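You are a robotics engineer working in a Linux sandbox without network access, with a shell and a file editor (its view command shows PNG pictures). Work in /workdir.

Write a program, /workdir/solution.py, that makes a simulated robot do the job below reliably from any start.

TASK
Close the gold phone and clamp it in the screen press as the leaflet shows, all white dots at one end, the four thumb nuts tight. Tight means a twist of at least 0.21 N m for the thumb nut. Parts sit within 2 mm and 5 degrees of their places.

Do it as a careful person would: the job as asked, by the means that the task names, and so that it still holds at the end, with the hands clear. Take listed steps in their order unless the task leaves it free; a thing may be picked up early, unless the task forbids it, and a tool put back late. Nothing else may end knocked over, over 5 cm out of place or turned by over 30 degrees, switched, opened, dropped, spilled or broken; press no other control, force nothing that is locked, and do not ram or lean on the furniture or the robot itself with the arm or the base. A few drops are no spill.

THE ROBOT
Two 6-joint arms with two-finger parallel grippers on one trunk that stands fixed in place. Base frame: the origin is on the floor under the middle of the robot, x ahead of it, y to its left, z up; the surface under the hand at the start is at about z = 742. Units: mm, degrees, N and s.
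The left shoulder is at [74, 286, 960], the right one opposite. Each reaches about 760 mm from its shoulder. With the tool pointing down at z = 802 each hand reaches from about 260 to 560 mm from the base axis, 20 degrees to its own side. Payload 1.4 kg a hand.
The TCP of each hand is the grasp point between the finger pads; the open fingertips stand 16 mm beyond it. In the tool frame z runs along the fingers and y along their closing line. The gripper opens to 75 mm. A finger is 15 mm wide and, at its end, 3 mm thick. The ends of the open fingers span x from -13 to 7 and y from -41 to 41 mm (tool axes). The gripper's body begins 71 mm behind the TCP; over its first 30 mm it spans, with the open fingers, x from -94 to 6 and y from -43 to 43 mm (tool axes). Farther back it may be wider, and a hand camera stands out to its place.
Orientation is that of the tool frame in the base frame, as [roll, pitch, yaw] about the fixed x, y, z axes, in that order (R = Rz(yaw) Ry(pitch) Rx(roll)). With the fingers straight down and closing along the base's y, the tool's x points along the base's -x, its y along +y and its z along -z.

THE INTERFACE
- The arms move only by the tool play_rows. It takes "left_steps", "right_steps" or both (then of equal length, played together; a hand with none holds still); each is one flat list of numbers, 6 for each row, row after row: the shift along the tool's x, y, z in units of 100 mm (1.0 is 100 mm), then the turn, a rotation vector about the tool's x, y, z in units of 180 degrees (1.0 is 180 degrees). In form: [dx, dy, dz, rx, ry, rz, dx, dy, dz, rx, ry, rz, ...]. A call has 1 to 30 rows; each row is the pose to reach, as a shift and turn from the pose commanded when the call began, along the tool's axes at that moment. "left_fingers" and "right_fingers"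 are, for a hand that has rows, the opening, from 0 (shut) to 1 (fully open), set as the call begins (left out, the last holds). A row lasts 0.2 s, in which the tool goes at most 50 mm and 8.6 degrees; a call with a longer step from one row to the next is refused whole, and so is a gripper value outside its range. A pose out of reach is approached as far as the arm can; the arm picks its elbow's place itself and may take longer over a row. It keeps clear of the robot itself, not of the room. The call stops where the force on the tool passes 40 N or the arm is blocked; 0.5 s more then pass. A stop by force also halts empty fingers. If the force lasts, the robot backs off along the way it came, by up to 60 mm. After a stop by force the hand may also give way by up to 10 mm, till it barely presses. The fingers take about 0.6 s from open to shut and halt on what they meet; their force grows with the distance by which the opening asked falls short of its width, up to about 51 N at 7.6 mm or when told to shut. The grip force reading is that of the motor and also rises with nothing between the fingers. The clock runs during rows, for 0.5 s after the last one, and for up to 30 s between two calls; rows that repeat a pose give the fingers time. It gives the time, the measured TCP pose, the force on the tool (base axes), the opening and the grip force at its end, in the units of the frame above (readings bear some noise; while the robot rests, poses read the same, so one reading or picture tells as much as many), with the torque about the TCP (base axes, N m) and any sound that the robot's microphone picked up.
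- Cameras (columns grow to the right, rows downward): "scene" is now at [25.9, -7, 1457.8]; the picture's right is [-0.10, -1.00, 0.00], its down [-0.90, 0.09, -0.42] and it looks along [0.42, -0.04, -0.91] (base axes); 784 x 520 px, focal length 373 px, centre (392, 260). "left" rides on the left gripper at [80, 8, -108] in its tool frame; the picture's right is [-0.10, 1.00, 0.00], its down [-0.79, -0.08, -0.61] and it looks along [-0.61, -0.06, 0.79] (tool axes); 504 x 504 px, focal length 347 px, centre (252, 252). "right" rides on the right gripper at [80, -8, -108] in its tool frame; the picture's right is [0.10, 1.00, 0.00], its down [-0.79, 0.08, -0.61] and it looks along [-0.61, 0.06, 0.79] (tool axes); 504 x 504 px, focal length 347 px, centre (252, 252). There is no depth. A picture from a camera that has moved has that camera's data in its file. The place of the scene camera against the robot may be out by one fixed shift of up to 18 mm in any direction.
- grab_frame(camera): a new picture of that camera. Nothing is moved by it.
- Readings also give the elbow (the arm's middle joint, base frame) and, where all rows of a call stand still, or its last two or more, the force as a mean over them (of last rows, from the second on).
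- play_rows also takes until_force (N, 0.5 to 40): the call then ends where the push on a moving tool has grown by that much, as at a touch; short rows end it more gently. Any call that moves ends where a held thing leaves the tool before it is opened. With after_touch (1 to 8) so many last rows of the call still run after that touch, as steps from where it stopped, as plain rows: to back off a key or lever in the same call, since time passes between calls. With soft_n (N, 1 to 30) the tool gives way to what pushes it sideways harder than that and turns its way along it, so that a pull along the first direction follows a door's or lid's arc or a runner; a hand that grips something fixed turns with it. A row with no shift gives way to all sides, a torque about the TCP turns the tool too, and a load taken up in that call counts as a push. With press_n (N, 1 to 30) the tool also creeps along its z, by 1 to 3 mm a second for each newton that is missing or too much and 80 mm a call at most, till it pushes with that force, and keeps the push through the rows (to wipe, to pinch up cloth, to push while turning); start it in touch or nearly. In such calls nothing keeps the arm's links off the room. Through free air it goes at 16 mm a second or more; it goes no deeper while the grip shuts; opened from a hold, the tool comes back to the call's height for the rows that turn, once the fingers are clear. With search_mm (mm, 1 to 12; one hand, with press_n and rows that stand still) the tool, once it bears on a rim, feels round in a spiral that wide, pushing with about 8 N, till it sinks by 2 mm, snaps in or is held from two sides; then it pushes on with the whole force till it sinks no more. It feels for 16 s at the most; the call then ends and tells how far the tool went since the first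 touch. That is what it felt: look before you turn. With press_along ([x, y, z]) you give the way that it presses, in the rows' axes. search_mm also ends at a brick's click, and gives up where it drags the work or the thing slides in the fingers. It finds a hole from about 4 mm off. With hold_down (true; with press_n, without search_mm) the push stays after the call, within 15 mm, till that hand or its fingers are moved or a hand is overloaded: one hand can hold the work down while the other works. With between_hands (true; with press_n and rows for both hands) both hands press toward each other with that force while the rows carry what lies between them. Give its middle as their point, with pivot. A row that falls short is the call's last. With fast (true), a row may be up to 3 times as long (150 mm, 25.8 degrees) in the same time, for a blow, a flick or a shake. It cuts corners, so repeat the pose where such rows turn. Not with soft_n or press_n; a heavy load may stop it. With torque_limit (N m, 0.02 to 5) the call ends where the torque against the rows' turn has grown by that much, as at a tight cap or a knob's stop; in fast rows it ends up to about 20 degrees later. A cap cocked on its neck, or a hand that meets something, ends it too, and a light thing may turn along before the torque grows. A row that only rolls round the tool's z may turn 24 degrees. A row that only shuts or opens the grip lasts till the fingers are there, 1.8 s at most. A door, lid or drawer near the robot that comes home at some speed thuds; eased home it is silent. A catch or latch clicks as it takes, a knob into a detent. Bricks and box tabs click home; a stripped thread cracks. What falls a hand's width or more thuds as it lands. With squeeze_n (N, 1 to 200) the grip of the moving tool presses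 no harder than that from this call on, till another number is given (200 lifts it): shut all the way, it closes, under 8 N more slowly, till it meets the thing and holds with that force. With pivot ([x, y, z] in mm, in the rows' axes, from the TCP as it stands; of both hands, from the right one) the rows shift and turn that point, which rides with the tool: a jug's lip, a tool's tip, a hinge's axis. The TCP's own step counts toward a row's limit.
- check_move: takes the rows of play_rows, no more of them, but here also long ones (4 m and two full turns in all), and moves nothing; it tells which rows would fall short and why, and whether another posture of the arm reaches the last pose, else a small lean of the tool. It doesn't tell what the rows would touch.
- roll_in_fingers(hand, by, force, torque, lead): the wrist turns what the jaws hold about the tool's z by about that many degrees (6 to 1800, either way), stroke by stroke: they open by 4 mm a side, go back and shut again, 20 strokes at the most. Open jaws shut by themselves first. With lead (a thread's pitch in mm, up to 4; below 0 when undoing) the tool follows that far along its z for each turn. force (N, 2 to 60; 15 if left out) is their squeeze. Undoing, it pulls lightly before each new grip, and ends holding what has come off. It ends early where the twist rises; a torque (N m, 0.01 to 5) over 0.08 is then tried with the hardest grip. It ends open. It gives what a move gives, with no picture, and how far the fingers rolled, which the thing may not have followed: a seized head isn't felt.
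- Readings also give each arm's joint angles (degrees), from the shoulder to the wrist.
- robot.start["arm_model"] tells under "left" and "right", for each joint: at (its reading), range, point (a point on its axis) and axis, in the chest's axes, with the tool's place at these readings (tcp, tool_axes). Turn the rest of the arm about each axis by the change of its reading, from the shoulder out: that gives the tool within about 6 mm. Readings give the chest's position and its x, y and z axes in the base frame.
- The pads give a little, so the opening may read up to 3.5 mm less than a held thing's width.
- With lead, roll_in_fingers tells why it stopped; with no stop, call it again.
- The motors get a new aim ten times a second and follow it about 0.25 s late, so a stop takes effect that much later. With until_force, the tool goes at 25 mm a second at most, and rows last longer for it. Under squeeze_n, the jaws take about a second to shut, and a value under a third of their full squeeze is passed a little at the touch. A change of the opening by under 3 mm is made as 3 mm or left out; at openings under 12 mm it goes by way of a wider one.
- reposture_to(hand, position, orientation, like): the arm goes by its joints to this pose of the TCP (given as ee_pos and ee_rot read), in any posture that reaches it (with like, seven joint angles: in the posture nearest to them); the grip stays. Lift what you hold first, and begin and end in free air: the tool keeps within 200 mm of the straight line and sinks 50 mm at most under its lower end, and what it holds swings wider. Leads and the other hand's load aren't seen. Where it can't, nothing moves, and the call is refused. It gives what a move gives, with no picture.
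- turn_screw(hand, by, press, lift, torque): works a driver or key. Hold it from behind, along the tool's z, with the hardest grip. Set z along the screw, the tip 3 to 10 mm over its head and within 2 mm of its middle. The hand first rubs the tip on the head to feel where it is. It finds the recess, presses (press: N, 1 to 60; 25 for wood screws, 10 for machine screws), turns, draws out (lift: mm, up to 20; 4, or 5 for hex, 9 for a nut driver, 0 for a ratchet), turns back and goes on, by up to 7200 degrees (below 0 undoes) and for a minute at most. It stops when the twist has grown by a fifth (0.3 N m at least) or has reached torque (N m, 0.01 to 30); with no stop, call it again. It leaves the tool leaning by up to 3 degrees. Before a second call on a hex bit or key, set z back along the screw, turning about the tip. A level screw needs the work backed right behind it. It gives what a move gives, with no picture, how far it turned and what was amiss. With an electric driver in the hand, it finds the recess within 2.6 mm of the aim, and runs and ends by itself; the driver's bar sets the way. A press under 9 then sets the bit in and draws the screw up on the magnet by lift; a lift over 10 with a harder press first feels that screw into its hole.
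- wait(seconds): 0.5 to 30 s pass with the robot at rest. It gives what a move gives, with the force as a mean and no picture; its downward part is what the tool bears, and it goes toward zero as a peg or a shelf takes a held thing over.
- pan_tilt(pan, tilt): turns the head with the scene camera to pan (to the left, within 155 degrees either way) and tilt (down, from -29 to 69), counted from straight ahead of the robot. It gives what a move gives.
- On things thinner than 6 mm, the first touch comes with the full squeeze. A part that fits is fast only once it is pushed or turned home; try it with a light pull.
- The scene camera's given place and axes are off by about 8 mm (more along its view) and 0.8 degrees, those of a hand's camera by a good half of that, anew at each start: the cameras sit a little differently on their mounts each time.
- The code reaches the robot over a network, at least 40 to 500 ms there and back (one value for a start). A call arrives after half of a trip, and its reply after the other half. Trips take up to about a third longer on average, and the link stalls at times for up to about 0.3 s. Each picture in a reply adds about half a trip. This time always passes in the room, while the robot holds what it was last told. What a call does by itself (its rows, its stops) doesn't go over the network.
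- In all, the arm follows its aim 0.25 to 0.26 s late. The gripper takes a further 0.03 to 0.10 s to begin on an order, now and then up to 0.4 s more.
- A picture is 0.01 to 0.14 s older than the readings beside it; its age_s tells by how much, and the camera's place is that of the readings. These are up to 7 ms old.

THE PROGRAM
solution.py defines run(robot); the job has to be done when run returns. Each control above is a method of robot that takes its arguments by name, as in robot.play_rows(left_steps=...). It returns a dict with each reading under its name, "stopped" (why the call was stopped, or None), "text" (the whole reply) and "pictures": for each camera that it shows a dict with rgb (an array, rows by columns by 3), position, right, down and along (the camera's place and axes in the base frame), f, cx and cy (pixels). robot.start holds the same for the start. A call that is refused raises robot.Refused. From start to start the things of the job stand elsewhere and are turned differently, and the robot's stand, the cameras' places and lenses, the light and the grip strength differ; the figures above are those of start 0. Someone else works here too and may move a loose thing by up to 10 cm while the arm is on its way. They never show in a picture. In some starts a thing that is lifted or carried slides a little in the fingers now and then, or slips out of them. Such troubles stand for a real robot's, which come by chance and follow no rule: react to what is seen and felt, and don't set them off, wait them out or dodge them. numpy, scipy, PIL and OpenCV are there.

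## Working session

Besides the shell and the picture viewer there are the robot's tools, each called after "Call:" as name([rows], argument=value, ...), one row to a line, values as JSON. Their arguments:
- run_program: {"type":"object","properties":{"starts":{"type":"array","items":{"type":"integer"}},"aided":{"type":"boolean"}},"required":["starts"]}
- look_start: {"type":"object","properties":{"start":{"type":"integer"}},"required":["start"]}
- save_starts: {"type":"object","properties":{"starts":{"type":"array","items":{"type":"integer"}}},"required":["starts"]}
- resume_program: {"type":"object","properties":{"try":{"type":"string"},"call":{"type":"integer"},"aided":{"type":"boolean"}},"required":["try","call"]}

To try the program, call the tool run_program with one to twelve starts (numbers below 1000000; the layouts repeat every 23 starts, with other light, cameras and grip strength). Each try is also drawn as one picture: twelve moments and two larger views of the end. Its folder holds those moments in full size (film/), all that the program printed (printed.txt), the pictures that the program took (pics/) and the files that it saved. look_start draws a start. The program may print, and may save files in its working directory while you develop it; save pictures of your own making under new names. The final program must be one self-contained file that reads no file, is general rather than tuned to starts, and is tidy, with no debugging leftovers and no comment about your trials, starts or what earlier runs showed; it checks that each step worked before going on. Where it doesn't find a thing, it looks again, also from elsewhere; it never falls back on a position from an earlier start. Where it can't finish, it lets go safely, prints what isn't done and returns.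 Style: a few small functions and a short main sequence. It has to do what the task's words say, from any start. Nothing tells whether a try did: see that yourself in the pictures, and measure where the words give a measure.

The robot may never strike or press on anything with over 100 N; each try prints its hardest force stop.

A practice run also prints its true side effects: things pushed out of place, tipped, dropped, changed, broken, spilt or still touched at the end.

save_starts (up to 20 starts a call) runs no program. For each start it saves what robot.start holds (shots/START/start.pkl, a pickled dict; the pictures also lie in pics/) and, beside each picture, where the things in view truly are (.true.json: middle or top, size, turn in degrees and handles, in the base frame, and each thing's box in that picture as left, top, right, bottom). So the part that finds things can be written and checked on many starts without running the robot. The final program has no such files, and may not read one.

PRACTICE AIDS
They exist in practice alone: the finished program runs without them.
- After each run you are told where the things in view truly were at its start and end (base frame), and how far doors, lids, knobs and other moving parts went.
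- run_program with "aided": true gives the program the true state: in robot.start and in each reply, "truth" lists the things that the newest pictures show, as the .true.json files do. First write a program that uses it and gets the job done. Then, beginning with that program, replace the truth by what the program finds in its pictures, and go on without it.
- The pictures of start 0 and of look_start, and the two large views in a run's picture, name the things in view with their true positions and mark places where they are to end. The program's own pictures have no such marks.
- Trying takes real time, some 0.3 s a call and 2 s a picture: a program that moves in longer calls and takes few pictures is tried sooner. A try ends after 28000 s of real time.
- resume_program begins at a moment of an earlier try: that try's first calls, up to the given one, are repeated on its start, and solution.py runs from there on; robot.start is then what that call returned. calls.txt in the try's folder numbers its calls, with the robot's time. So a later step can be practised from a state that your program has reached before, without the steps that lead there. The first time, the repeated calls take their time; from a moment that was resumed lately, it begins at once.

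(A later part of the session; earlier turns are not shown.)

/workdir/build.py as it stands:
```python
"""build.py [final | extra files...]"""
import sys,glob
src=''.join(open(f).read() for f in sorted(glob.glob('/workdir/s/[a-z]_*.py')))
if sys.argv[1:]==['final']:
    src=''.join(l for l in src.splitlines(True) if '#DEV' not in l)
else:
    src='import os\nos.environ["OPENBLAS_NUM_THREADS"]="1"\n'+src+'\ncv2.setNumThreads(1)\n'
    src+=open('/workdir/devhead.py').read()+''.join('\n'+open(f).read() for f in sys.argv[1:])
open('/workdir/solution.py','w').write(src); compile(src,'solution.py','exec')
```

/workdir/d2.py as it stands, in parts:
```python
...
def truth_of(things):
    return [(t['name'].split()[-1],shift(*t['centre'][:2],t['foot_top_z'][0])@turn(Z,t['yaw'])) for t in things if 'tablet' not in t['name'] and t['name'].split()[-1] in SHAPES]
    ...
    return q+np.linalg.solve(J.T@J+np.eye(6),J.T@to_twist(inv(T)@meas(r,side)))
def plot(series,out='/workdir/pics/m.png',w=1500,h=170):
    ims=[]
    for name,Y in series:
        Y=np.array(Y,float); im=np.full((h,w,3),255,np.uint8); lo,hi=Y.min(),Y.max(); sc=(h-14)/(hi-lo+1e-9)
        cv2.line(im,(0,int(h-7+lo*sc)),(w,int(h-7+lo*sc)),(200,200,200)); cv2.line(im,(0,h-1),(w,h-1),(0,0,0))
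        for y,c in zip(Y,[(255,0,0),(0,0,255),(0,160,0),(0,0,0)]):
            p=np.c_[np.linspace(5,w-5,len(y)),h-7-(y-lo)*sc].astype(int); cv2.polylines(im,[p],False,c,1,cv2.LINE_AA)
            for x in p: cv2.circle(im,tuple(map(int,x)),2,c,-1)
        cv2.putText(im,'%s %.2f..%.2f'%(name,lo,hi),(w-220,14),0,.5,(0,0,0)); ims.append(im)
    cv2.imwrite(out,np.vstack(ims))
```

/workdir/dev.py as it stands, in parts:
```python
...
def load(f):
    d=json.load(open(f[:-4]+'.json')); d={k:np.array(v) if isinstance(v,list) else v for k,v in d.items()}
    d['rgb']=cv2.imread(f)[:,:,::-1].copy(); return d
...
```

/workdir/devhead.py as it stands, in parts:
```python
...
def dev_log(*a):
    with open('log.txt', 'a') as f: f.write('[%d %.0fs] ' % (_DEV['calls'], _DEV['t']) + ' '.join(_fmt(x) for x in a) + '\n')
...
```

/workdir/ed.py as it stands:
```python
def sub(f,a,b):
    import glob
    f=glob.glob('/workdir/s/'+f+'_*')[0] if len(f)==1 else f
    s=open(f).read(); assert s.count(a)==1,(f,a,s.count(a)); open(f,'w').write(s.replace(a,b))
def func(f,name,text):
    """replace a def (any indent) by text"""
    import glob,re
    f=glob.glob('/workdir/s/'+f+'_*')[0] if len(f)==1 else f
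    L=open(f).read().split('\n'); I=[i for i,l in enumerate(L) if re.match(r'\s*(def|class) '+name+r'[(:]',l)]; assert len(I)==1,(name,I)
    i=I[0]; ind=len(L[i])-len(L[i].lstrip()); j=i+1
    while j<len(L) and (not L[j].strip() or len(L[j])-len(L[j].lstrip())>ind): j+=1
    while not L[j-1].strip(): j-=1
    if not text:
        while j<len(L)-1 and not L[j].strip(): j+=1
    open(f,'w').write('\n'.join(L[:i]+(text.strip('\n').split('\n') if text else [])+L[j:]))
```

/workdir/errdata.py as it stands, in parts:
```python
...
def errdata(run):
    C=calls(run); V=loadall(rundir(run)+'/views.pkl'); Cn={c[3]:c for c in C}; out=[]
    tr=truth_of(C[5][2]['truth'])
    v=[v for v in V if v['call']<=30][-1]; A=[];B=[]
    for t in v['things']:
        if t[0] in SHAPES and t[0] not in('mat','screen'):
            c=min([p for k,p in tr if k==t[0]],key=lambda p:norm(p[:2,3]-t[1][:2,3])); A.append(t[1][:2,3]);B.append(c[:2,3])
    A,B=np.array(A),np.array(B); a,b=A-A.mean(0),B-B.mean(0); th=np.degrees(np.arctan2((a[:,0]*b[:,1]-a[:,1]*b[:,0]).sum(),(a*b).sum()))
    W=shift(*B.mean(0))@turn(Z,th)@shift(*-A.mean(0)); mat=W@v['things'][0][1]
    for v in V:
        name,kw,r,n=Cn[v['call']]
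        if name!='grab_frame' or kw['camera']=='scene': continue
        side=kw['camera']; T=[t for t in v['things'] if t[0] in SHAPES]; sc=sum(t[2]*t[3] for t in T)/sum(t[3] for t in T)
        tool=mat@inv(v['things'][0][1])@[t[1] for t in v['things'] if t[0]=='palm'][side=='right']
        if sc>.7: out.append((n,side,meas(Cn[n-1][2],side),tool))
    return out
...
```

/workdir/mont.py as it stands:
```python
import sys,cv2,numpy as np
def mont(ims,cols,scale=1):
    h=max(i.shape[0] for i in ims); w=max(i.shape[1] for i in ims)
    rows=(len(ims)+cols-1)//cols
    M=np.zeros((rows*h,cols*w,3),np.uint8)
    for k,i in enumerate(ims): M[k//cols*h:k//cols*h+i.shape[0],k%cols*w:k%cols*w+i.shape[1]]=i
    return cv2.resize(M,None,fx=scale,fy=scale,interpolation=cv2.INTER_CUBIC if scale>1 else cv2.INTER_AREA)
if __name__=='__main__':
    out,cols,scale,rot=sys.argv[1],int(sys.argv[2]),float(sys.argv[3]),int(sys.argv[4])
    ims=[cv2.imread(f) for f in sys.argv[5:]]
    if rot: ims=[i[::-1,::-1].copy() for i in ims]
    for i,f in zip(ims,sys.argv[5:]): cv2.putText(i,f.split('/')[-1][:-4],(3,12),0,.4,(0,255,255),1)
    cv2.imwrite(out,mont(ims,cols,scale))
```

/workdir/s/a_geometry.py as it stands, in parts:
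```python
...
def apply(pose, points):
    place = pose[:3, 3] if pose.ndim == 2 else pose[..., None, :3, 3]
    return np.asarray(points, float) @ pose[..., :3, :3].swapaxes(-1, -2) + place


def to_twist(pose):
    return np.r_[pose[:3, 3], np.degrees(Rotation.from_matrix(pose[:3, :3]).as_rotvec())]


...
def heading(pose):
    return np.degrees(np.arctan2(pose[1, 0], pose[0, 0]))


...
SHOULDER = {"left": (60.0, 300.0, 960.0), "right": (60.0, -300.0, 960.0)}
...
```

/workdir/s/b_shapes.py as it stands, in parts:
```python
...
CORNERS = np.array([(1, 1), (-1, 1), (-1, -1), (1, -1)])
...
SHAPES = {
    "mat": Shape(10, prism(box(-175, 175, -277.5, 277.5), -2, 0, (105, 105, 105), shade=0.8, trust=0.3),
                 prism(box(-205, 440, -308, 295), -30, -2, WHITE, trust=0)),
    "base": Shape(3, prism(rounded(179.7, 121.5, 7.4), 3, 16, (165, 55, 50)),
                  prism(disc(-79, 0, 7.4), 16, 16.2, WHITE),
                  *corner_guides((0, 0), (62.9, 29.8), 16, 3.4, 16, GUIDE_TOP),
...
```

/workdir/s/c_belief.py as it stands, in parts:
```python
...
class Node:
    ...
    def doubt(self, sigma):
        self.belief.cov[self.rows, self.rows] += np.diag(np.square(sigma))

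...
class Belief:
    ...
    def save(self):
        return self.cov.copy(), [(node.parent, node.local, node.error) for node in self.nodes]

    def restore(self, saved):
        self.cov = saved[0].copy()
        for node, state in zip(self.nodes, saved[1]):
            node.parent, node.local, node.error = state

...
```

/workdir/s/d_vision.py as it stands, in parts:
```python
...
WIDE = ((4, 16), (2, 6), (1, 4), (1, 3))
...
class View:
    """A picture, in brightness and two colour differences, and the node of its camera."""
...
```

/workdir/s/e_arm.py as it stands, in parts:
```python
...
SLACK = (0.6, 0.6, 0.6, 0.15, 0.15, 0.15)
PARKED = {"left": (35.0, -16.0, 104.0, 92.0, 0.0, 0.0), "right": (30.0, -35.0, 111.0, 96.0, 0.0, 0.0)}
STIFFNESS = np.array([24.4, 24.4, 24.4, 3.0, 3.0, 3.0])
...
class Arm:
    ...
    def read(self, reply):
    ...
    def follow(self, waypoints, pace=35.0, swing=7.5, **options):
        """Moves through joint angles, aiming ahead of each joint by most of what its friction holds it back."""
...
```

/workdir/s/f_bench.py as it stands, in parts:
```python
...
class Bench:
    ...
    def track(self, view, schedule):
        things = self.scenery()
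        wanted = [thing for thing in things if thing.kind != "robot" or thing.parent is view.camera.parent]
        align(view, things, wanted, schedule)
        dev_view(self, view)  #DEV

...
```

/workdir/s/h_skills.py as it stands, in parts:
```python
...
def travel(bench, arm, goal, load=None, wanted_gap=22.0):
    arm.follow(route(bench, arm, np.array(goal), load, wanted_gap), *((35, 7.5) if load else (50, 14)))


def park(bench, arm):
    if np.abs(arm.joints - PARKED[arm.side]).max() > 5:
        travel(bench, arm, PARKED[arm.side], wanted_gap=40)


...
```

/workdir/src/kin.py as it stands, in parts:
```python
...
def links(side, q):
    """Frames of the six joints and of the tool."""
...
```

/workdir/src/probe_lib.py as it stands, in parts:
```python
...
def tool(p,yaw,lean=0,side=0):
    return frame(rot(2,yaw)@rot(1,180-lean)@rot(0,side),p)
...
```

```bash
cd /workdir && sed -i "s/if sc>.7: out/if sc>.7 and Cn[n-1][0]=='play_rows': out/" errdata.py && python3 errdata.py right 020_start0 020_start4 020_start9 020_start11 020_start7; python3 errdata.py left 020_start0 | awk 'NR%2==1'
```

```text
020_start0
8 [41. 45. 51. 84. -0. -0.] dp [  5.3 -11.6  -0.6] dr [-2.5  2.   2.3] dq [-1.1  2.8 -4.1  4.5  0.7 -3.4]
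11 [48. 22. 95. 41. 21. 56.] dp [  3.4 -14.9  -7.8] dr [-4.3  2.1  2.4] dq [-1.5  1.9 -1.6  2.8 -0.1 -4.5]
14 [ 26.  49.  50.  88. -20. -51.] dp [ 3.7 -6.7  0.8] dr [-1.2  2.2  2.6] dq [-0.6  3.9 -6.6  6.3  0.6 -3.4]
17 [ 25.  11. 114.  29. -19.  -6.] dp [ 1.  -8.9 -6.3] dr [-2.3  2.   2.4] dq [-1.1  2.6 -2.8  4.3 -0.2 -4. ]
65 [ 25.  67.  32.  56. -11. -23.] dp [-0.5 -7.6 -7.9] dr [-2.6  2.4  2.5] dq [ -0.4   5.6 -10.3   8.6   0.   -3.3]
71 [ 25.  70.  31.  54. -11. -23.] dp [-0.6 -7.8 -7.6] dr [-2.5  2.5  2.5] dq [ -0.4   5.9 -11.    9.1   0.   -3.3]
74 [ 44.  22. 111.  19.  -1.   2.] dp [  5.1 -14.6  -7.1] dr [-3.9  1.5  2.3] dq [-1.7  2.  -2.2  4.  -0.1 -4.4]
76 [ 44.  27. 113.  13.  -1.   2.] dp [  5.4 -15.4  -6.9] dr [-3.8  1.5  2.3] dq [-1.8  1.8 -2.2  4.2 -0.1 -4.5]
79 [ 44.  27. 113.  12.  -2.   2.] dp [  5.2 -15.4  -7.1] dr [-3.8  1.5  2.4] dq [-1.8  1.8 -2.2  4.2 -0.2 -4.6]
146 [10. 34. 94. 34. 37. 70.] dp [-1.1 -2.  -4.5] dr [-1.2  4.7  2.2] dq [-0.2  2.5 -3.9  4.4 -0.2 -3. ]
152 [ 47.  13. 133. -10.   1.   6.] dp [  6.6 -15.8 -10.8] dr [-4.5  0.8  2. ] dq [-2.5  1.7 -1.5  3.5 -1.1 -5. ]
154 [ 48.  20. 135. -19.   1.   6.] dp [  7.1 -16.4 -11.3] dr [-4.5  0.8  2. ] dq [-2.6  1.6 -1.6  3.8 -1.2 -5.1]
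157 [ 48.  21. 134. -19.   1.   6.] dp [  6.9 -16.4 -11.5] dr [-4.5  0.8  2. ] dq [-2.6  1.6 -1.6  3.7 -1.2 -5.1]
185 [10. 46. 69. 61. -0. 29.] dp [-0.2 -3.4  0.7] dr [-0.6  3.2  2.6] dq [-0.2  3.1 -5.5  5.6 -0.  -2.8]
190 [10. 50. 71. 56. -0. 29.] dp [-1.  -3.   0.7] dr [-0.7  3.2  2.6] dq [-0.1  2.8 -5.2  5.6  0.1 -2.8]
193 [ 47.  41.  78.  57.  -1. -85.] dp [  6.  -12.2  -4.1] dr [-3.3  2.   2.5] dq [-1.4  2.3 -3.   4.5  0.8 -3.9]
195 [ 47.  44.  81.  52.  -1. -86.] dp [  5.5 -13.   -4.1] dr [-3.3  2.   2.5] dq [-1.5  2.1 -2.8  4.5  0.7 -4. ]
202 [ 47.  44.  81.  51.  -2. -86.] dp [  5.2 -12.5  -3.7] dr [-3.4  1.9  2.5] dq [-1.4  2.1 -2.9  4.7  0.8 -3.9]
020_start4
8 [41. 43. 54. 84.  0.  1.] dp [-4.2 13.  -2.4] dr [ 3.9 -3.6  2. ] dq [ 1.6 -4.2  6.9 -7.9 -0.5 -0.4]
11 [43. 26. 89. 51. 22. 56.] dp [-7.8 12.7  5.3] dr [ 2.7 -2.8  2.3] dq [ 2.1 -3.1  3.9 -4.9 -0.1 -0.3]
14 [ 30.  46.  58.  93. -18. -50.] dp [-1.9 12.3 -5.5] dr [ 4.7 -5.2  1.9] dq [ 1.3 -5.4  8.6 -9.7 -1.3 -0.9]
17 [ 29.  21. 101.  40. -18.  -4.] dp [-3.9  9.6  7. ] dr [ 3.  -5.8  2.7] dq [ 1.7 -4.6  5.7 -7.3 -0.1 -1. ]
020_start9
8 [42. 48. 44. 88. -0.  0.] dp [  6.3 -15.8  -1.8] dr [-1.6  3.5  2.8] dq [-2.   3.3 -4.9  5.3 -0.9 -4.9]
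11 [51. 31. 82. 46. 22. 57.] dp [  6.6 -20.  -11. ] dr [-4.6  3.9  3.5] dq [-2.7  2.5 -2.5  3.9 -2.1 -6.3]
14 [ 28.  54.  42.  91. -18. -49.] dp [ 4.7 -9.   0.4] dr [0.2 3.5 2.8] dq [-1.5  5.6 -9.6  8.5 -1.1 -4.8]
17 [ 30.  24.  95.  33. -16.  -2.] dp [  3.8 -12.7  -9.1] dr [-2.1  3.   3.5] dq [-2.   3.6 -4.3  6.  -2.  -5.4]
020_start11
8 [47. 47. 47. 86. -0. -0.] dp [  5.7 -13.1  -6.1] dr [-2.8  2.   0.1] dq [-1.4  2.8 -3.   3.5  0.5 -1.5]
11 [54. 35. 74. 49. 21. 55.] dp [  7.3 -15.  -12. ] dr [-3.6  2.2  0.1] dq [-1.8  2.6 -2.3  3.2 -0.2 -2. ]
14 [ 32.  52.  44.  91. -19. -52.] dp [ 1.5 -8.1 -1.7] dr [-2.3  2.3  0.2] dq [-0.7  3.6 -5.4  5.3  0.9 -0.7]
17 [ 38.  24.  96.  34. -19.  -5.] dp [  3.4 -10.7 -10.3] dr [-2.9  2.4 -0.1] dq [-1.2  2.8 -2.7  4.1  0.3 -1.4]
101 [ 48.  31. 104.   1.   1.   3.] dp [  7.5 -13.  -14.6] dr [-3.6  2.1  0.1] dq [-1.8  2.5 -2.6  4.2 -0.7 -2. ]
103 [ 48.  36. 105.  -4.   1.   3.] dp [  7.5 -13.5 -14.2] dr [-3.5  2.1  0.2] dq [-1.9  2.3 -2.7  4.4 -0.8 -2.1]
105 [ 48.  36. 105.  -5.   1.   3.] dp [  7.6 -13.6 -14.2] dr [-3.5  2.2  0.2] dq [-1.9  2.3 -2.7  4.5 -0.8 -2.1]
020_start7
8 [31. 40. 58. 82. -0. -0.] dp [-2.1  4.8 -0.6] dr [ 2.4 -0.5 -2.2] dq [-0.2 -1.7  2.7 -2.7 -1.8  1.9]
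11 [43. 24. 92. 47. 23. 51.] dp [-1.9  6.1  3.1] dr [ 3.7 -0.2 -1.7] dq [-0.1 -1.5  1.5 -1.8 -1.9  2.4]
14 [ 19.  49.  51.  92. -17. -54.] dp [-1.5  3.8 -0.9] dr [ 1.8 -1.3 -2.1] dq [-0.2 -2.4  4.1 -4.  -1.6  1.7]
17 [ 23.  21. 101.  38. -17.  -9.] dp [-1.7  3.   5.4] dr [ 2.6 -0.5 -1.7] dq [-0.4 -1.9  2.1 -2.3 -1.6  2.1]
65 [ 25.  68.  35.  42. -12. -19.] dp [-3.2  3.3  4.3] dr [ 2.9 -0.3 -1. ] dq [-0.1 -2.8  5.5 -4.7 -1.5  2.2]
74 [ 25.  71.  35.  38. -11. -19.] dp [-3.7  3.   4. ] dr [ 3.  -0.3 -0.9] dq [-0.2 -2.9  6.  -5.1 -1.7  2.2]
77 [ 59.  45.  76.  71.  40. 104.] dp [-5.4  7.1  0.1] dr [ 4.  -0.3 -2. ] dq [ 0.4 -1.7  2.  -2.3 -2.2  2.5]
79 [ 59.  48.  77.  67.  40. 104.] dp [-4.9  7.5 -0.8] dr [ 3.9 -0.4 -2.1] dq [ 0.4 -1.4  1.9 -2.4 -2.1  2.6]
82 [ 59.  49.  77.  67.  40. 105.] dp [-4.9  7.5 -0.6] dr [ 3.9 -0.5 -2.1] dq [ 0.4 -1.5  1.9 -2.4 -2.1  2.7]
118 [11. 46. 70. 51.  0. -9.] dp [-0.8  2.7  1.1] dr [ 2.6 -1.5 -1.6] dq [-0.5 -1.8  3.1 -3.3 -2.   1.7]
133 [11. 50. 71. 44.  0. -9.] dp [-1.2  3.   1. ] dr [ 2.7 -1.4 -1.6] dq [-0.5 -1.7  3.2 -3.5 -2.   1.8]
020_start0
24 [-12.   6. 115.  39.  21.  47.] dp [ 2.4 -1.5 -0.4] dr [ 1.  -2.1 -4.9] dq [-0.6 -0.   0.2 -0.3  0.   4.9]
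30 [-51.  24.  95.  38. -19. -14.] dp [ 3.   3.5 -2.7] dr [ 3.3  0.2 -4.9] dq [ 0.1  1.1 -0.9  0.7  0.1  5.7]
38 [-50.  58.  53.  61.   3.  16.] dp [ 4.4  1.1 -3.5] dr [ 0.6 -0.2 -5.5] dq [ 0.1  1.2 -1.5  0.9  0.2  5.6]
43 [-31.  53.  56.  63.   4.  30.] dp [ 3.3  1.  -1.3] dr [ 0.5 -0.2 -5.3] dq [-0.1  0.7 -1.   0.8  0.1  5.3]
61 [-31.  53.  54.  67.   4.  30.] dp [ 2.9  0.7 -2.1] dr [ 0.4 -0.  -5.3] dq [-0.1  0.8 -0.9  0.7  0.1  5.2]
88 [-47.  49.  71.  59.  -8. -98.] dp [-2.7  3.3 -2.9] dr [ 1.   1.1 -5.2] dq [ 0.1  0.9 -1.   0.8  0.1  5.4]
103 [-43.  47.  75.  54.  -7. -74.] dp [-2.2  3.6 -2.2] dr [ 1.1  0.9 -5.3] dq [ 0.   0.8 -1.   0.9  0.1  5.4]
108 [-31.  56.  50.  66.   4.  29.] dp [ 3.2  1.1 -1.8] dr [ 0.4 -0.2 -5.3] dq [-0.   0.7 -0.9  0.7  0.2  5.3]
118 [-31.  56.  48.  71.   4.  29.] dp [ 3.1  0.5 -2.3] dr [ 0.3 -0.1 -5.3] dq [-0.1  0.8 -1.   0.7  0.2  5.3]
126 [-30.  54.  56.  63.   5.  30.] dp [ 3.4  1.  -1.7] dr [ 0.4 -0.2 -5.3] dq [-0.1  0.7 -1.   0.8  0.1  5.3]
131 [-30.  54.  56.  64.   5.  30.] dp [ 3.4  0.9 -1.8] dr [ 0.4 -0.2 -5.3] dq [-0.1  0.7 -1.   0.7  0.1  5.3]
142 [-30.  52.  55.  67.   5.  30.] dp [ 3.2  0.1 -2. ] dr [ 0.3 -0.2 -5.3] dq [-0.2  0.8 -1.   0.7  0.2  5.2]
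166 [-48.  46.  78.  55.   0. -98.] dp [-2.1  3.5 -2.5] dr [ 0.4  0.4 -5.2] dq [ 0.2  0.8 -0.9  0.7  0.1  5.4]
171 [-30.  53.  57.  69.   0.  31.] dp [ 3.6  0.1 -1.1] dr [-0.1  0.5 -5.3] dq [-0.1  0.8 -1.2  0.8  0.3  5.2]
181 [-29.  52.  56.  72.   0.  31.] dp [ 3.6 -0.4 -1.7] dr [-0.1  0.5 -5.3] dq [-0.1  0.9 -1.2  0.8  0.3  5.2]
213 [-45.  54.  63.  55.   0.  -6.] dp [ 4.   3.6 -2.5] dr [ 0.9 -0.  -5.5] dq [ 0.2  1.  -1.3  0.9  0.2  5.7]
219 [-31.  58.  48.  68.   4.  29.] dp [ 3.6  0.5 -2.5] dr [ 0.3 -0.1 -5.4] dq [-0.1  1.  -1.3  0.8  0.2  5.3]
230 [-31.  56.  46.  72.   5.  29.] dp [ 4.2 -0.4 -1.8] dr [ 0.2 -0.2 -5.4] dq [-0.1  1.1 -1.6  0.9  0.2  5.3]
```

```bash
cd /workdir && cat > x5.py <<'E'
def stack(bench):
    park(bench, bench.arms[0]); arm = bench.arms[1]
    out = []
    def shot(tag):
        saved = bench.belief.save()
        view = View(bench.robot.grab_frame(camera=arm.side)["pictures"][arm.side], arm.camera)
        model = arm.tool.pose
        arm.tool.error = state[0]
        arm.links[3].doubt((0, 0, 0, 0, 2, 0)); arm.tool.doubt((5, 5, 5, 1, 1, 1))
        bench.track(view, WIDE)
        true = arm.tool.pose
        bench.belief.restore(saved)
        state[0] = arm.tool.error @ inv(arm.tool.pose) @ true
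        out.append((tag, arm.measured, model, true))
        dev_log("SHOT", tag, arm.joints, true[:3, 3] - model[:3, 3], to_twist(true @ inv(model))[3:])
        _pk.dump(out, open("shots.pkl", "wb"))
    state = [arm.tool.error]
    for k, bend in enumerate((70, 55, 45, 40, 35, 30, 26, 22, 18, 14, 10, 22, 35, 55)):
        rise = 76 - bend / 2
        q = np.array([38, rise, bend, 170 - rise - bend, 0, 0.0])
        try:
            if not k: travel(bench, arm, q)
            else: arm.follow(list(np.linspace(arm.joints, q, 7)[1:]), pace=5)
        except Trouble as t: dev_log("TROUBLE", t)
        if bend in (35, 22): shot("now")
        for i in range(2):
            arm.read(bench.robot.wait(seconds=0.6)); dev_log("  wait", arm.joints)
        shot("later")
E
python3 - <<'E'
from ed import *
sub('e','"right": (30.0, -35.0, 111.0, 96.0, 0.0, 0.0)','"right": (30.0, -33.0, 108.0, 93.0, 0.0, 0.0)')
E
python3 build.py x5.py
```

```text
(no output)
```

Call:
run_program(starts=[4,9], aided=true)

```text
start 4: the program ran to its end; ended at 141 s after 92 calls; force stops 0; side effects: none; picture: runs/021_start4/film.png
truly, at the start (base frame, mm): screen press base middle [509.0, 54.0, 770.0], turned -2.0 degrees; pressing pad middle [269.0, 62.0, 744.0], turned -44.0 degrees; open gold phone middle [646.0, -40.0, 745.0], turned 39.0 degrees; small logic board middle [467.0, -130.0, 744.0], turned 67.0 degrees; narrow silver battery middle [573.0, -198.0, 744.0], turned 126.0 degrees; small phone screen middle [702.0, -102.0, 751.0], turned 42.0 degrees; pressing pad middle [371.0, -45.0, 744.0], turned 138.0 degrees; press plate middle [403.0, 198.0, 756.0], turned 45.0 degrees; thumb nut middle [574.0, -121.0, 749.0], turned 131.0 degrees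; thumb nut middle [550.0, -266.0, 749.0], turned -62.0 degrees; thumb nut middle [661.0, -197.0, 749.0], turned -31.0 degrees; thumb nut middle [333.0, 86.0, 749.0], turned 134.0 degrees; shield can middle [194.0, 180.0, 744.0], turned -45.0 degrees; tablet main board middle [223.0, 258.0, 751.0], turned -45.0 degrees; tablet battery middle [325.0, 304.0, 745.0], turned -45.0 degrees; tablet battery middle [269.0, 361.0, 745.0], turned -45.0 degrees
truly, at the end (base frame, mm): screen press base middle [509.0, 54.0, 770.0], turned -2.0 degrees; pressing pad middle [269.0, 62.0, 744.0], turned -44.0 degrees; open gold phone middle [646.0, -40.0, 745.0], turned 39.0 degrees; small logic board middle [467.0, -130.0, 744.0], turned 67.0 degrees; narrow silver battery middle [573.0, -198.0, 744.0], turned 126.0 degrees; small phone screen middle [702.0, -102.0, 751.0], turned 42.0 degrees; pressing pad middle [371.0, -45.0, 744.0], turned 138.0 degrees; press plate middle [403.0, 198.0, 756.0], turned 45.0 degrees; thumb nut middle [574.0, -121.0, 749.0], turned 131.0 degrees; thumb nut middle [550.0, -266.0, 749.0], turned -62.0 degrees; thumb nut middle [661.0, -197.0, 749.0], turned -31.0 degrees; thumb nut middle [333.0, 86.0, 749.0], turned 134.0 degrees; open tablet middle [127.0, 467.0, 755.0], turned -45.0 degrees; tablet battery middle [269.0, 361.0, 745.0], turned -45.0 degrees; tablet main board middle [223.0, 258.0, 751.0], turned -45.0 degrees; tablet battery middle [325.0, 304.0, 745.0], turned -45.0 degrees

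start 9: the program ran to its end; ended at 161 s after 92 calls; force stops 0; side effects: none; picture: runs/021_start9/film.png
truly, at the start (base frame, mm): screen press base middle [542.0, 121.0, 770.0], turned 32.0 degrees; pressing pad middle [265.0, 124.0, 744.0], turned -45.0 degrees; open gold phone middle [654.0, 39.0, 745.0], turned 45.0 degrees; small logic board middle [455.0, 26.0, 744.0], turned 175.0 degrees; narrow silver battery middle [464.0, -58.0, 744.0], turned -23.0 degrees; small phone screen middle [718.0, -25.0, 751.0], turned 45.0 degrees; pressing pad middle [375.0, 14.0, 744.0], turned -45.0 degrees; press plate middle [420.0, 253.0, 756.0], turned 42.0 degrees; thumb nut middle [492.0, -20.0, 749.0], turned -69.0 degrees; thumb nut middle [528.0, -108.0, 749.0], turned -5.0 degrees; thumb nut middle [583.0, -40.0, 749.0], turned -135.0 degrees; thumb nut middle [370.0, 119.0, 749.0], turned -55.0 degrees; shield can middle [194.0, 251.0, 744.0], turned -45.0 degrees; tablet main board middle [223.0, 329.0, 751.0], turned -45.0 degrees; tablet battery middle [325.0, 375.0, 745.0], turned -45.0 degrees; tablet battery middle [269.0, 431.0, 745.0], turned -45.0 degrees
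truly, at the end (base frame, mm): screen press base middle [542.0, 121.0, 770.0], turned 32.0 degrees; pressing pad middle [265.0, 124.0, 744.0], turned -45.0 degrees; open gold phone middle [654.0, 39.0, 745.0], turned 45.0 degrees; small logic board middle [455.0, 26.0, 744.0], turned 175.0 degrees; narrow silver battery middle [464.0, -58.0, 744.0], turned -23.0 degrees; small phone screen middle [718.0, -25.0, 751.0], turned 45.0 degrees; pressing pad middle [375.0, 14.0, 744.0], turned -45.0 degrees; press plate middle [420.0, 253.0, 756.0], turned 42.0 degrees; thumb nut middle [492.0, -20.0, 749.0], turned -69.0 degrees; thumb nut middle [528.0, -108.0, 749.0], turned -5.0 degrees; thumb nut middle [583.0, -40.0, 749.0], turned -135.0 degrees; thumb nut middle [370.0, 119.0, 749.0], turned -55.0 degrees; tablet main board middle [223.0, 329.0, 751.0], turned -45.0 degrees; tablet battery middle [269.0, 431.0, 745.0], turned -45.0 degrees; tablet battery middle [325.0, 375.0, 745.0], turned -45.0 degrees; shield can middle [194.0, 251.0, 744.0], turned -45.0 degrees
```

```bash
cd /workdir && for s in 4 9; do sed -n '/calibrated/,$p' runs/021_start$s/log.txt | grep -v "route\|wait" | cut -c1-170| sed 's/robot:[0-9./]* //g'; done
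```

```text
[30 59s] MARK calibrated
[35 68s]   pic 10 base:0.94/232 plate:0.92/78 pad:1.00/105 pad:0.91/55 scree:0.82/8 phone:0.95/132 nut:0.98/78 board:0.94/120
[35 68s] SHOT later [37.9  41.07 69.95 59.19  0.4   0.59] [ 0.62 -1.2  -0.87] [-0.11 -0.06 -0.23]
[39 74s]   pic 11 mat:0.37/8 base:0.91/278 plate:0.96/112 pad:1.00/60 pad:0.95/23 phone:0.93/170 nut:0.97/49 board:0.89/35
[39 74s] SHOT later [37.91 48.76 54.49 66.75  0.24  0.2 ] [-0.88 -0.28 -1.51] [-0.08 -0.02 -0.08]
[43 80s]   pic 12 mat:0.41/9 base:0.90/295 plate:0.97/119 pad:1.00/24 pad:0.97/7 phone:0.95/190 nut:0.94/29
[43 80s] SHOT later [37.96 53.66 44.65 71.69  0.23  0.15] [-1.47 -0.46 -2.03] [-0.11 -0.   -0.09]
[47 84s]   pic 13 mat:0.41/10 base:0.90/299 plate:0.97/120 phone:0.94/197 nut:0.92/24
[47 84s] SHOT later [38.01 56.17 39.67 74.26  0.22  0.11] [-1.63 -0.88 -2.25] [-0.14 -0.01 -0.07]
[49 87s]   pic 14 mat:0.48/9 base:0.90/301 plate:0.97/122 phone:0.94/199 nut:0.76/10
[49 87s] SHOT now [37.99 58.83 34.38 76.89  0.23  0.19] [-2.36 -0.88 -2.42] [-0.19  0.01  0.06]
[52 90s]   pic 15 mat:0.52/9 base:0.91/301 plate:0.97/123 phone:0.94/199 nut:0.74/10
[52 90s] SHOT later [37.99 58.91 34.18 77.    0.23  0.18] [-2.41 -0.88 -2.55] [-0.18 -0.    0.07]
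[56 95s]   pic 16 mat:0.52/10 base:0.91/309 plate:0.97/125 phone:0.94/187
[56 95s] SHOT later [38.04 61.47 29.06 79.57  0.22  0.14] [-2.64 -1.42 -2.65] [-0.18  0.01  0.  ]
[60 100s]   pic 17 mat:0.37/10 base:0.92/313 plate:0.97/125 phone:0.95/185
[60 100s] SHOT later [37.98 63.12 25.72 81.26  0.21  0.08] [-3.92 -1.53 -2.93] [-0.18  0.03  0.02]
[62 102s]   pic 18 mat:0.40/10 base:0.89/320 plate:0.98/127 phone:0.94/181
[62 102s] SHOT now [38.   64.88 22.04 83.07  0.22  0.1 ] [-4.51 -2.03 -3.31] [-0.22  0.07  0.03]
[65 105s]   pic 19 mat:0.37/10 base:0.88/320 plate:0.98/127 phone:0.94/181
[65 105s] SHOT later [38.   65.13 21.59 83.38  0.22  0.1 ] [-4.51 -2.06 -3.27] [-0.16  0.01  0.03]
[69 110s]   pic 20 mat:0.38/10 base:0.90/320 plate:0.98/127 phone:0.95/181
[69 110s] SHOT later [37.98 67.57 16.67 85.97  0.23  0.18] [-6.75 -3.61 -4.05] [-0.18  0.03  0.14]
[73 115s]   pic 21 mat:0.45/10 base:0.90/316 plate:0.98/125 phone:0.94/179
[73 115s] SHOT later [37.99 70.49 11.03 88.98  0.21  0.09] [-9.2  -5.6  -4.78] [-0.27  0.14  0.04]
[77 120s]   pic 22 mat:0.36/10 base:0.91/302 plate:0.97/119 phone:0.94/172
[77 120s] SHOT later [38.06 73.24  6.63 91.04  0.23  0.16] [-12.4   -9.02  -6.04] [-0.27  0.15  0.06]
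[79 123s]   pic 23 mat:0.35/7 base:0.89/279 plate:0.96/104 pad:1.00/50 pad:0.95/9 phone:0.92/132 nut:0.95/25
[79 123s] SHOT now [38.12 63.25 22.21 80.94  0.2   0.02] [-32.16 -25.85 -36.75] [-4.02  5.02 -0.12]
[82 126s]   pic 24 base:0.01/223 plate:0.08/98 pad:0.00/58 pad:0.00/18 phone:0.00/98 nut:0.00/31 board:0.00/15
[82 126s] SHOT later [38.01 63.03 23.5  81.27  0.2   0.01] [-32.88 -26.41 -35.64] [-4.03  5.01 -0.08]
[84 128s]   pic 25 base:0.00/143 plate:0.00/58 pad:0.00/76 pad:0.00/35 phone:0.07/52 nut:0.00/45 board:0.00/19
[84 128s] SHOT now [37.93 58.67 35.59 75.93  0.09 -0.07] [-34.09 -27.18 -33.91] [-4.03  5.02 -0.06]
[87 131s]   pic 26 base:0.00/143 plate:0.00/59 pad:0.00/76 pad:0.00/35 phone:0.07/52 nut:0.00/45 board:0.00/19
[87 131s] SHOT later [37.95 58.66 35.57 75.97  0.09 -0.05] [-34.1  -27.11 -33.97] [-4.02  5.02 -0.06]
[91 137s]   pic 27 base:0.00/142 plate:0.00/39 pad:0.00/166 pad:0.00/45 phone:0.00/50 nut:0.00/63 board:0.00/91
[91 137s] SHOT later [37.88 48.87 54.98 66.65  0.08 -0.12] [-34.22 -27.22 -33.76] [-4.02  5.01 -0.07]
[30 63s] MARK calibrated
[35 74s]   pic 10 mat:0.99/9 base:0.91/89 plate:0.98/17 pad:0.99/166 pad:0.90/16 batte:0.73/128 nut:1.00/76 nut:0.98/74 nut:0.95/76 board:0.96
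[35 74s] SHOT later [37.49 40.87 70.31 58.62 -0.41 -0.6 ] [-0.12 -0.13  1.05] [ 0.07  0.   -0.03]
[39 81s]   pic 11 mat:1.00/8 base:0.82/136 plate:1.00/37 pad:0.99/172 scree:0.83/47 batte:0.77/165 nut:0.94/30 nut:1.00/78 nut:0.95/75 nut:0.9
[39 81s] SHOT later [37.86 48.21 55.68 65.91 -0.24 -0.24] [-0.06 -0.06  0.71] [-0.07  0.01 -0.02]
[43 86s]   pic 12 base:0.77/138 plate:0.92/51 pad:1.00/158 scree:0.83/49 phone:0.93/9 batte:0.77/168 nut:0.99/59 nut:0.99/73 nut:0.94/76 nut:0
[43 86s] SHOT later [37.85 53.24 45.5  70.86 -0.26 -0.34] [-0.33 -0.64  0.67] [-0.12  0.02 -0.1 ]
[47 92s]   pic 13 base:0.83/148 plate:0.93/56 pad:1.00/155 scree:0.81/50 phone:0.95/12 batte:0.77/168 nut:0.98/74 nut:1.00/67 nut:0.94/77 nut:
[47 92s] SHOT later [37.87 55.27 41.29 73.14 -0.26 -0.32] [-0.55 -0.8   0.76] [-0.11 -0.   -0.06]
[49 96s]   pic 14 base:0.85/152 plate:0.93/61 pad:1.00/150 scree:0.82/50 phone:0.90/18 batte:0.76/168 nut:0.98/77 nut:0.99/59 nut:0.93/77 nut:
[49 96s] SHOT now [37.83 58.11 35.43 76.36 -0.21 -0.07] [-1.15 -0.76  0.38] [-0.14 -0.01 -0.  ]
[52 100s]   pic 15 base:0.85/152 plate:0.93/61 pad:1.00/150 scree:0.80/50 phone:0.90/18 batte:0.76/168 nut:0.96/77 nut:1.00/59 nut:0.93/77 nut
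[52 100s] SHOT later [37.85 58.19 35.28 76.43 -0.23 -0.15] [-1.21 -0.81  0.35] [-0.14 -0.03 -0.09]
[56 106s]   pic 16 base:0.88/156 plate:0.93/57 pad:1.00/81 scree:0.77/47 phone:0.94/26 batte:0.76/169 nut:0.98/78 nut:0.99/54 nut:0.95/78 nut:
[56 106s] SHOT later [37.89 60.91 30.05 78.94 -0.22 -0.1 ] [-1.65 -1.55 -0.  ] [-0.16 -0.03 -0.08]
[60 112s]   pic 17 base:0.88/158 plate:0.93/58 pad:1.00/81 scree:0.77/47 phone:0.89/30 batte:0.74/169 nut:0.96/78 nut:0.99/51 nut:0.94/78 nut:
[60 112s] SHOT later [37.9  62.38 27.1  80.42 -0.12 -0.1 ] [-2.48 -1.78  0.07] [-0.1   0.04 -0.06]
[62 115s]   pic 18 base:0.86/163 plate:0.93/57 pad:1.00/77 scree:0.75/45 phone:0.92/36 batte:0.74/169 nut:0.96/78 nut:0.96/47 nut:0.92/78 nut:
[62 115s] SHOT now [37.88 64.6  22.68 82.62 -0.12 -0.12] [-3.49 -2.36 -0.97] [-0.1   0.04 -0.04]
[65 118s]   pic 19 base:0.87/163 plate:0.93/57 pad:1.00/77 scree:0.74/44 phone:0.92/36 batte:0.73/169 nut:0.97/78 nut:0.97/47 nut:0.95/78 nut:
[65 118s] SHOT later [37.92 64.97 22.08 82.85 -0.11 -0.08] [-3.78 -2.93 -0.5 ] [-0.07  0.02 -0.03]
[69 124s]   pic 20 base:0.89/171 plate:0.93/61 pad:1.00/77 scree:0.73/47 phone:0.95/43 batte:0.73/169 nut:0.99/78 nut:0.97/47 nut:0.94/78 nut:
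[69 124s] SHOT later [37.92 66.87 17.88 84.95 -0.11 -0.07] [-5.79 -4.45 -0.97] [-0.11  0.04 -0.01]
[73 130s]   pic 21 base:0.86/159 plate:0.93/56 pad:1.00/78 scree:0.73/43 phone:0.89/32 batte:0.74/169 nut:0.97/78 nut:0.97/49 nut:0.95/78 nut:
[73 130s] SHOT later [37.89 68.87 14.29 86.94 -0.12 -0.11] [-9.33 -6.56 -1.79] [-0.11  0.03 -0.01]
[77 137s]   pic 22 base:0.79/137 plate:0.93/40 pad:1.00/78 scree:0.76/30 batte:0.70/168 nut:0.97/77 nut:0.98/31 nut:0.96/77 nut:0.95/50 board:
[77 137s] SHOT later [37.98 70.94 14.   86.06 -0.12 -0.12] [-9.79 -7.57 -3.44] [ 0.16 -0.26 -0.06]
[79 140s]   pic 23 base:0.90/204 plate:0.86/79 pad:1.00/71 scree:0.69/53 phone:0.95/65 batte:0.73/153 nut:0.97/78 nut:0.97/45 nut:0.94/78 nut:
[79 140s] SHOT now [37.92 65.86 20.14 84.01 -0.11 -0.08] [-1.15 -0.41  4.6 ] [ 0.81 -1.2   0.04]
[82 144s]   pic 24 base:0.86/152 plate:0.93/56 pad:1.00/81 scree:0.76/40 phone:0.92/20 batte:0.72/169 nut:0.97/78 nut:0.97/50 nut:0.95/78 nut:
[82 144s] SHOT later [37.92 65.53 21.42 83.65 -0.11 -0.08] [-5.17 -3.16 -1.68] [-0.22  0.18  0.03]
[84 147s]   pic 25 base:0.83/141 plate:0.91/46 pad:1.00/150 scree:0.81/39 batte:0.75/168 nut:0.98/73 nut:1.00/59 nut:0.95/77 nut:0.93/69 board
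[84 147s] SHOT now [38.06 59.5  34.14 77.27 -0.11 -0.04] [-2.15 -1.81 -1.7 ] [-0.22  0.24 -0.06]
[87 150s]   pic 26 base:0.83/142 plate:0.92/47 pad:1.00/151 scree:0.81/39 batte:0.75/168 nut:0.97/74 nut:0.99/59 nut:0.94/77 nut:0.94/69 board
[87 150s] SHOT later [38.04 59.57 34.09 77.34 -0.11 -0.06] [-2.13 -1.45 -1.17] [-0.16  0.16 -0.04]
[91 157s]   pic 27 mat:1.00/8 base:0.83/132 plate:1.00/30 pad:1.00/177 batte:0.77/164 nut:0.91/25 nut:0.99/78 nut:0.93/71 nut:0.98/79 board:0.
[91 157s] SHOT later [37.98 49.19 54.53 67.28 -0.09  0.08] [-1.47  0.74 -0.43] [-0.02  0.03  0.17]
```

```bash
cd /workdir
cat > t10.py <<'E'
from d2 import *
for n in range(23):
    T=truth_of(json.load(open(glob.glob(f'shots/{n}/pics/*scene.true.json')[0]))['things'] if isinstance(json.load(open(glob.glob(f'shots/{n}/pics/*scene.true.json')[0])),dict) else json.load(open(glob.glob(f'shots/{n}/pics/*scene.true.json')[0])))
    s='%2d '%n
    for k,p in T:
        d={side:p[:2,3]-SHOULDER[side][:2] for side in SHOULDER}
        if min(norm(v) for v in d.values())>625:
            s+=' | %s '%k+' '.join('%s %.0f/%+.0f'%(side[0].upper(),norm(v),(heading(p)-np.degrees(np.arctan2(v[1],v[0]))+90)%180-90) for side,v in d.items())
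    print(s)
E
python3 t10.py
```

```text
 0 
 1  | screen L 683/+61 R 779/+13
 2  | screen L 639/+58 R 769/+9
 3  | screen L 700/+64 R 738/+15
 4  | phone L 677/+69 R 641/+15 | screen L 757/+74 R 672/+25
 5  | board L 723/-67 R 687/+63 | screen L 686/+70 R 695/+18
 6  | board L 693/+85 R 704/+35 | screen L 650/+62 R 725/+11
 7  | phone L 638/+74 R 640/+18 | screen L 711/+74 R 666/+22
 8 
 9  | phone L 649/+69 R 684/+15 | screen L 734/+71 R 713/+22
10  | screen L 677/+72 R 690/+20
11  | screen L 678/+69 R 689/+17
12  | screen L 713/+79 R 661/+28
13  | screen L 640/+68 R 681/+14
14  | screen L 657/+65 R 731/+14
15  | screen L 677/+74 R 690/+22
16  | screen L 686/+70 R 695/+18
17  | screen L 659/+64 R 729/+14
18  | screen L 651/+62 R 724/+11
19  | screen L 633/+68 R 682/+14
20  | phone L 657/+64 R 684/+11 | screen L 734/+71 R 713/+22
21  | screen L 757/+80 R 645/+30
22  | phone L 670/+72 R 626/+17 | screen L 762/+78 R 675/+29
```

```bash
cd /workdir && cat > t10.py <<'E'
from d2 import *
ims=[]
for n in (1,2,5,6):
    st=pickle.load(open(f'shots/{n}/start.pkl','rb')); p=st['pictures']['scene']
    J=json.load(open(glob.glob(f'shots/{n}/pics/*scene.true.json')[0])); T=truth_of(J['things'] if isinstance(J,dict) else J)
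    im=np.full((640,700,3),255,np.uint8); f=lambda P:np.c_[450-P[:,1],820-P[:,0]].astype(int)
    for k,P in T:
        cv2.polylines(im,[f(apply(P,np.c_[CORNERS*SHAPES[k].half,np.zeros(4)]))],True,(0,0,0)); cv2.putText(im,'%s %d'%(k,P[2,3]),tuple(map(int,f(P[None,:3,3])[0]-(25,0))),0,.45,(0,0,255))
    ims.append(im); ims.append(cv2.resize(p['rgb'][0:320,230:580,::-1],None,fx=2,fy=2))
cv2.imwrite('pics/m.png',cv2.resize(mont(ims,4),None,fx=.7,fy=.7,interpolation=cv2.INTER_AREA))
E
python3 t10.py
```

```text
(no output)
```

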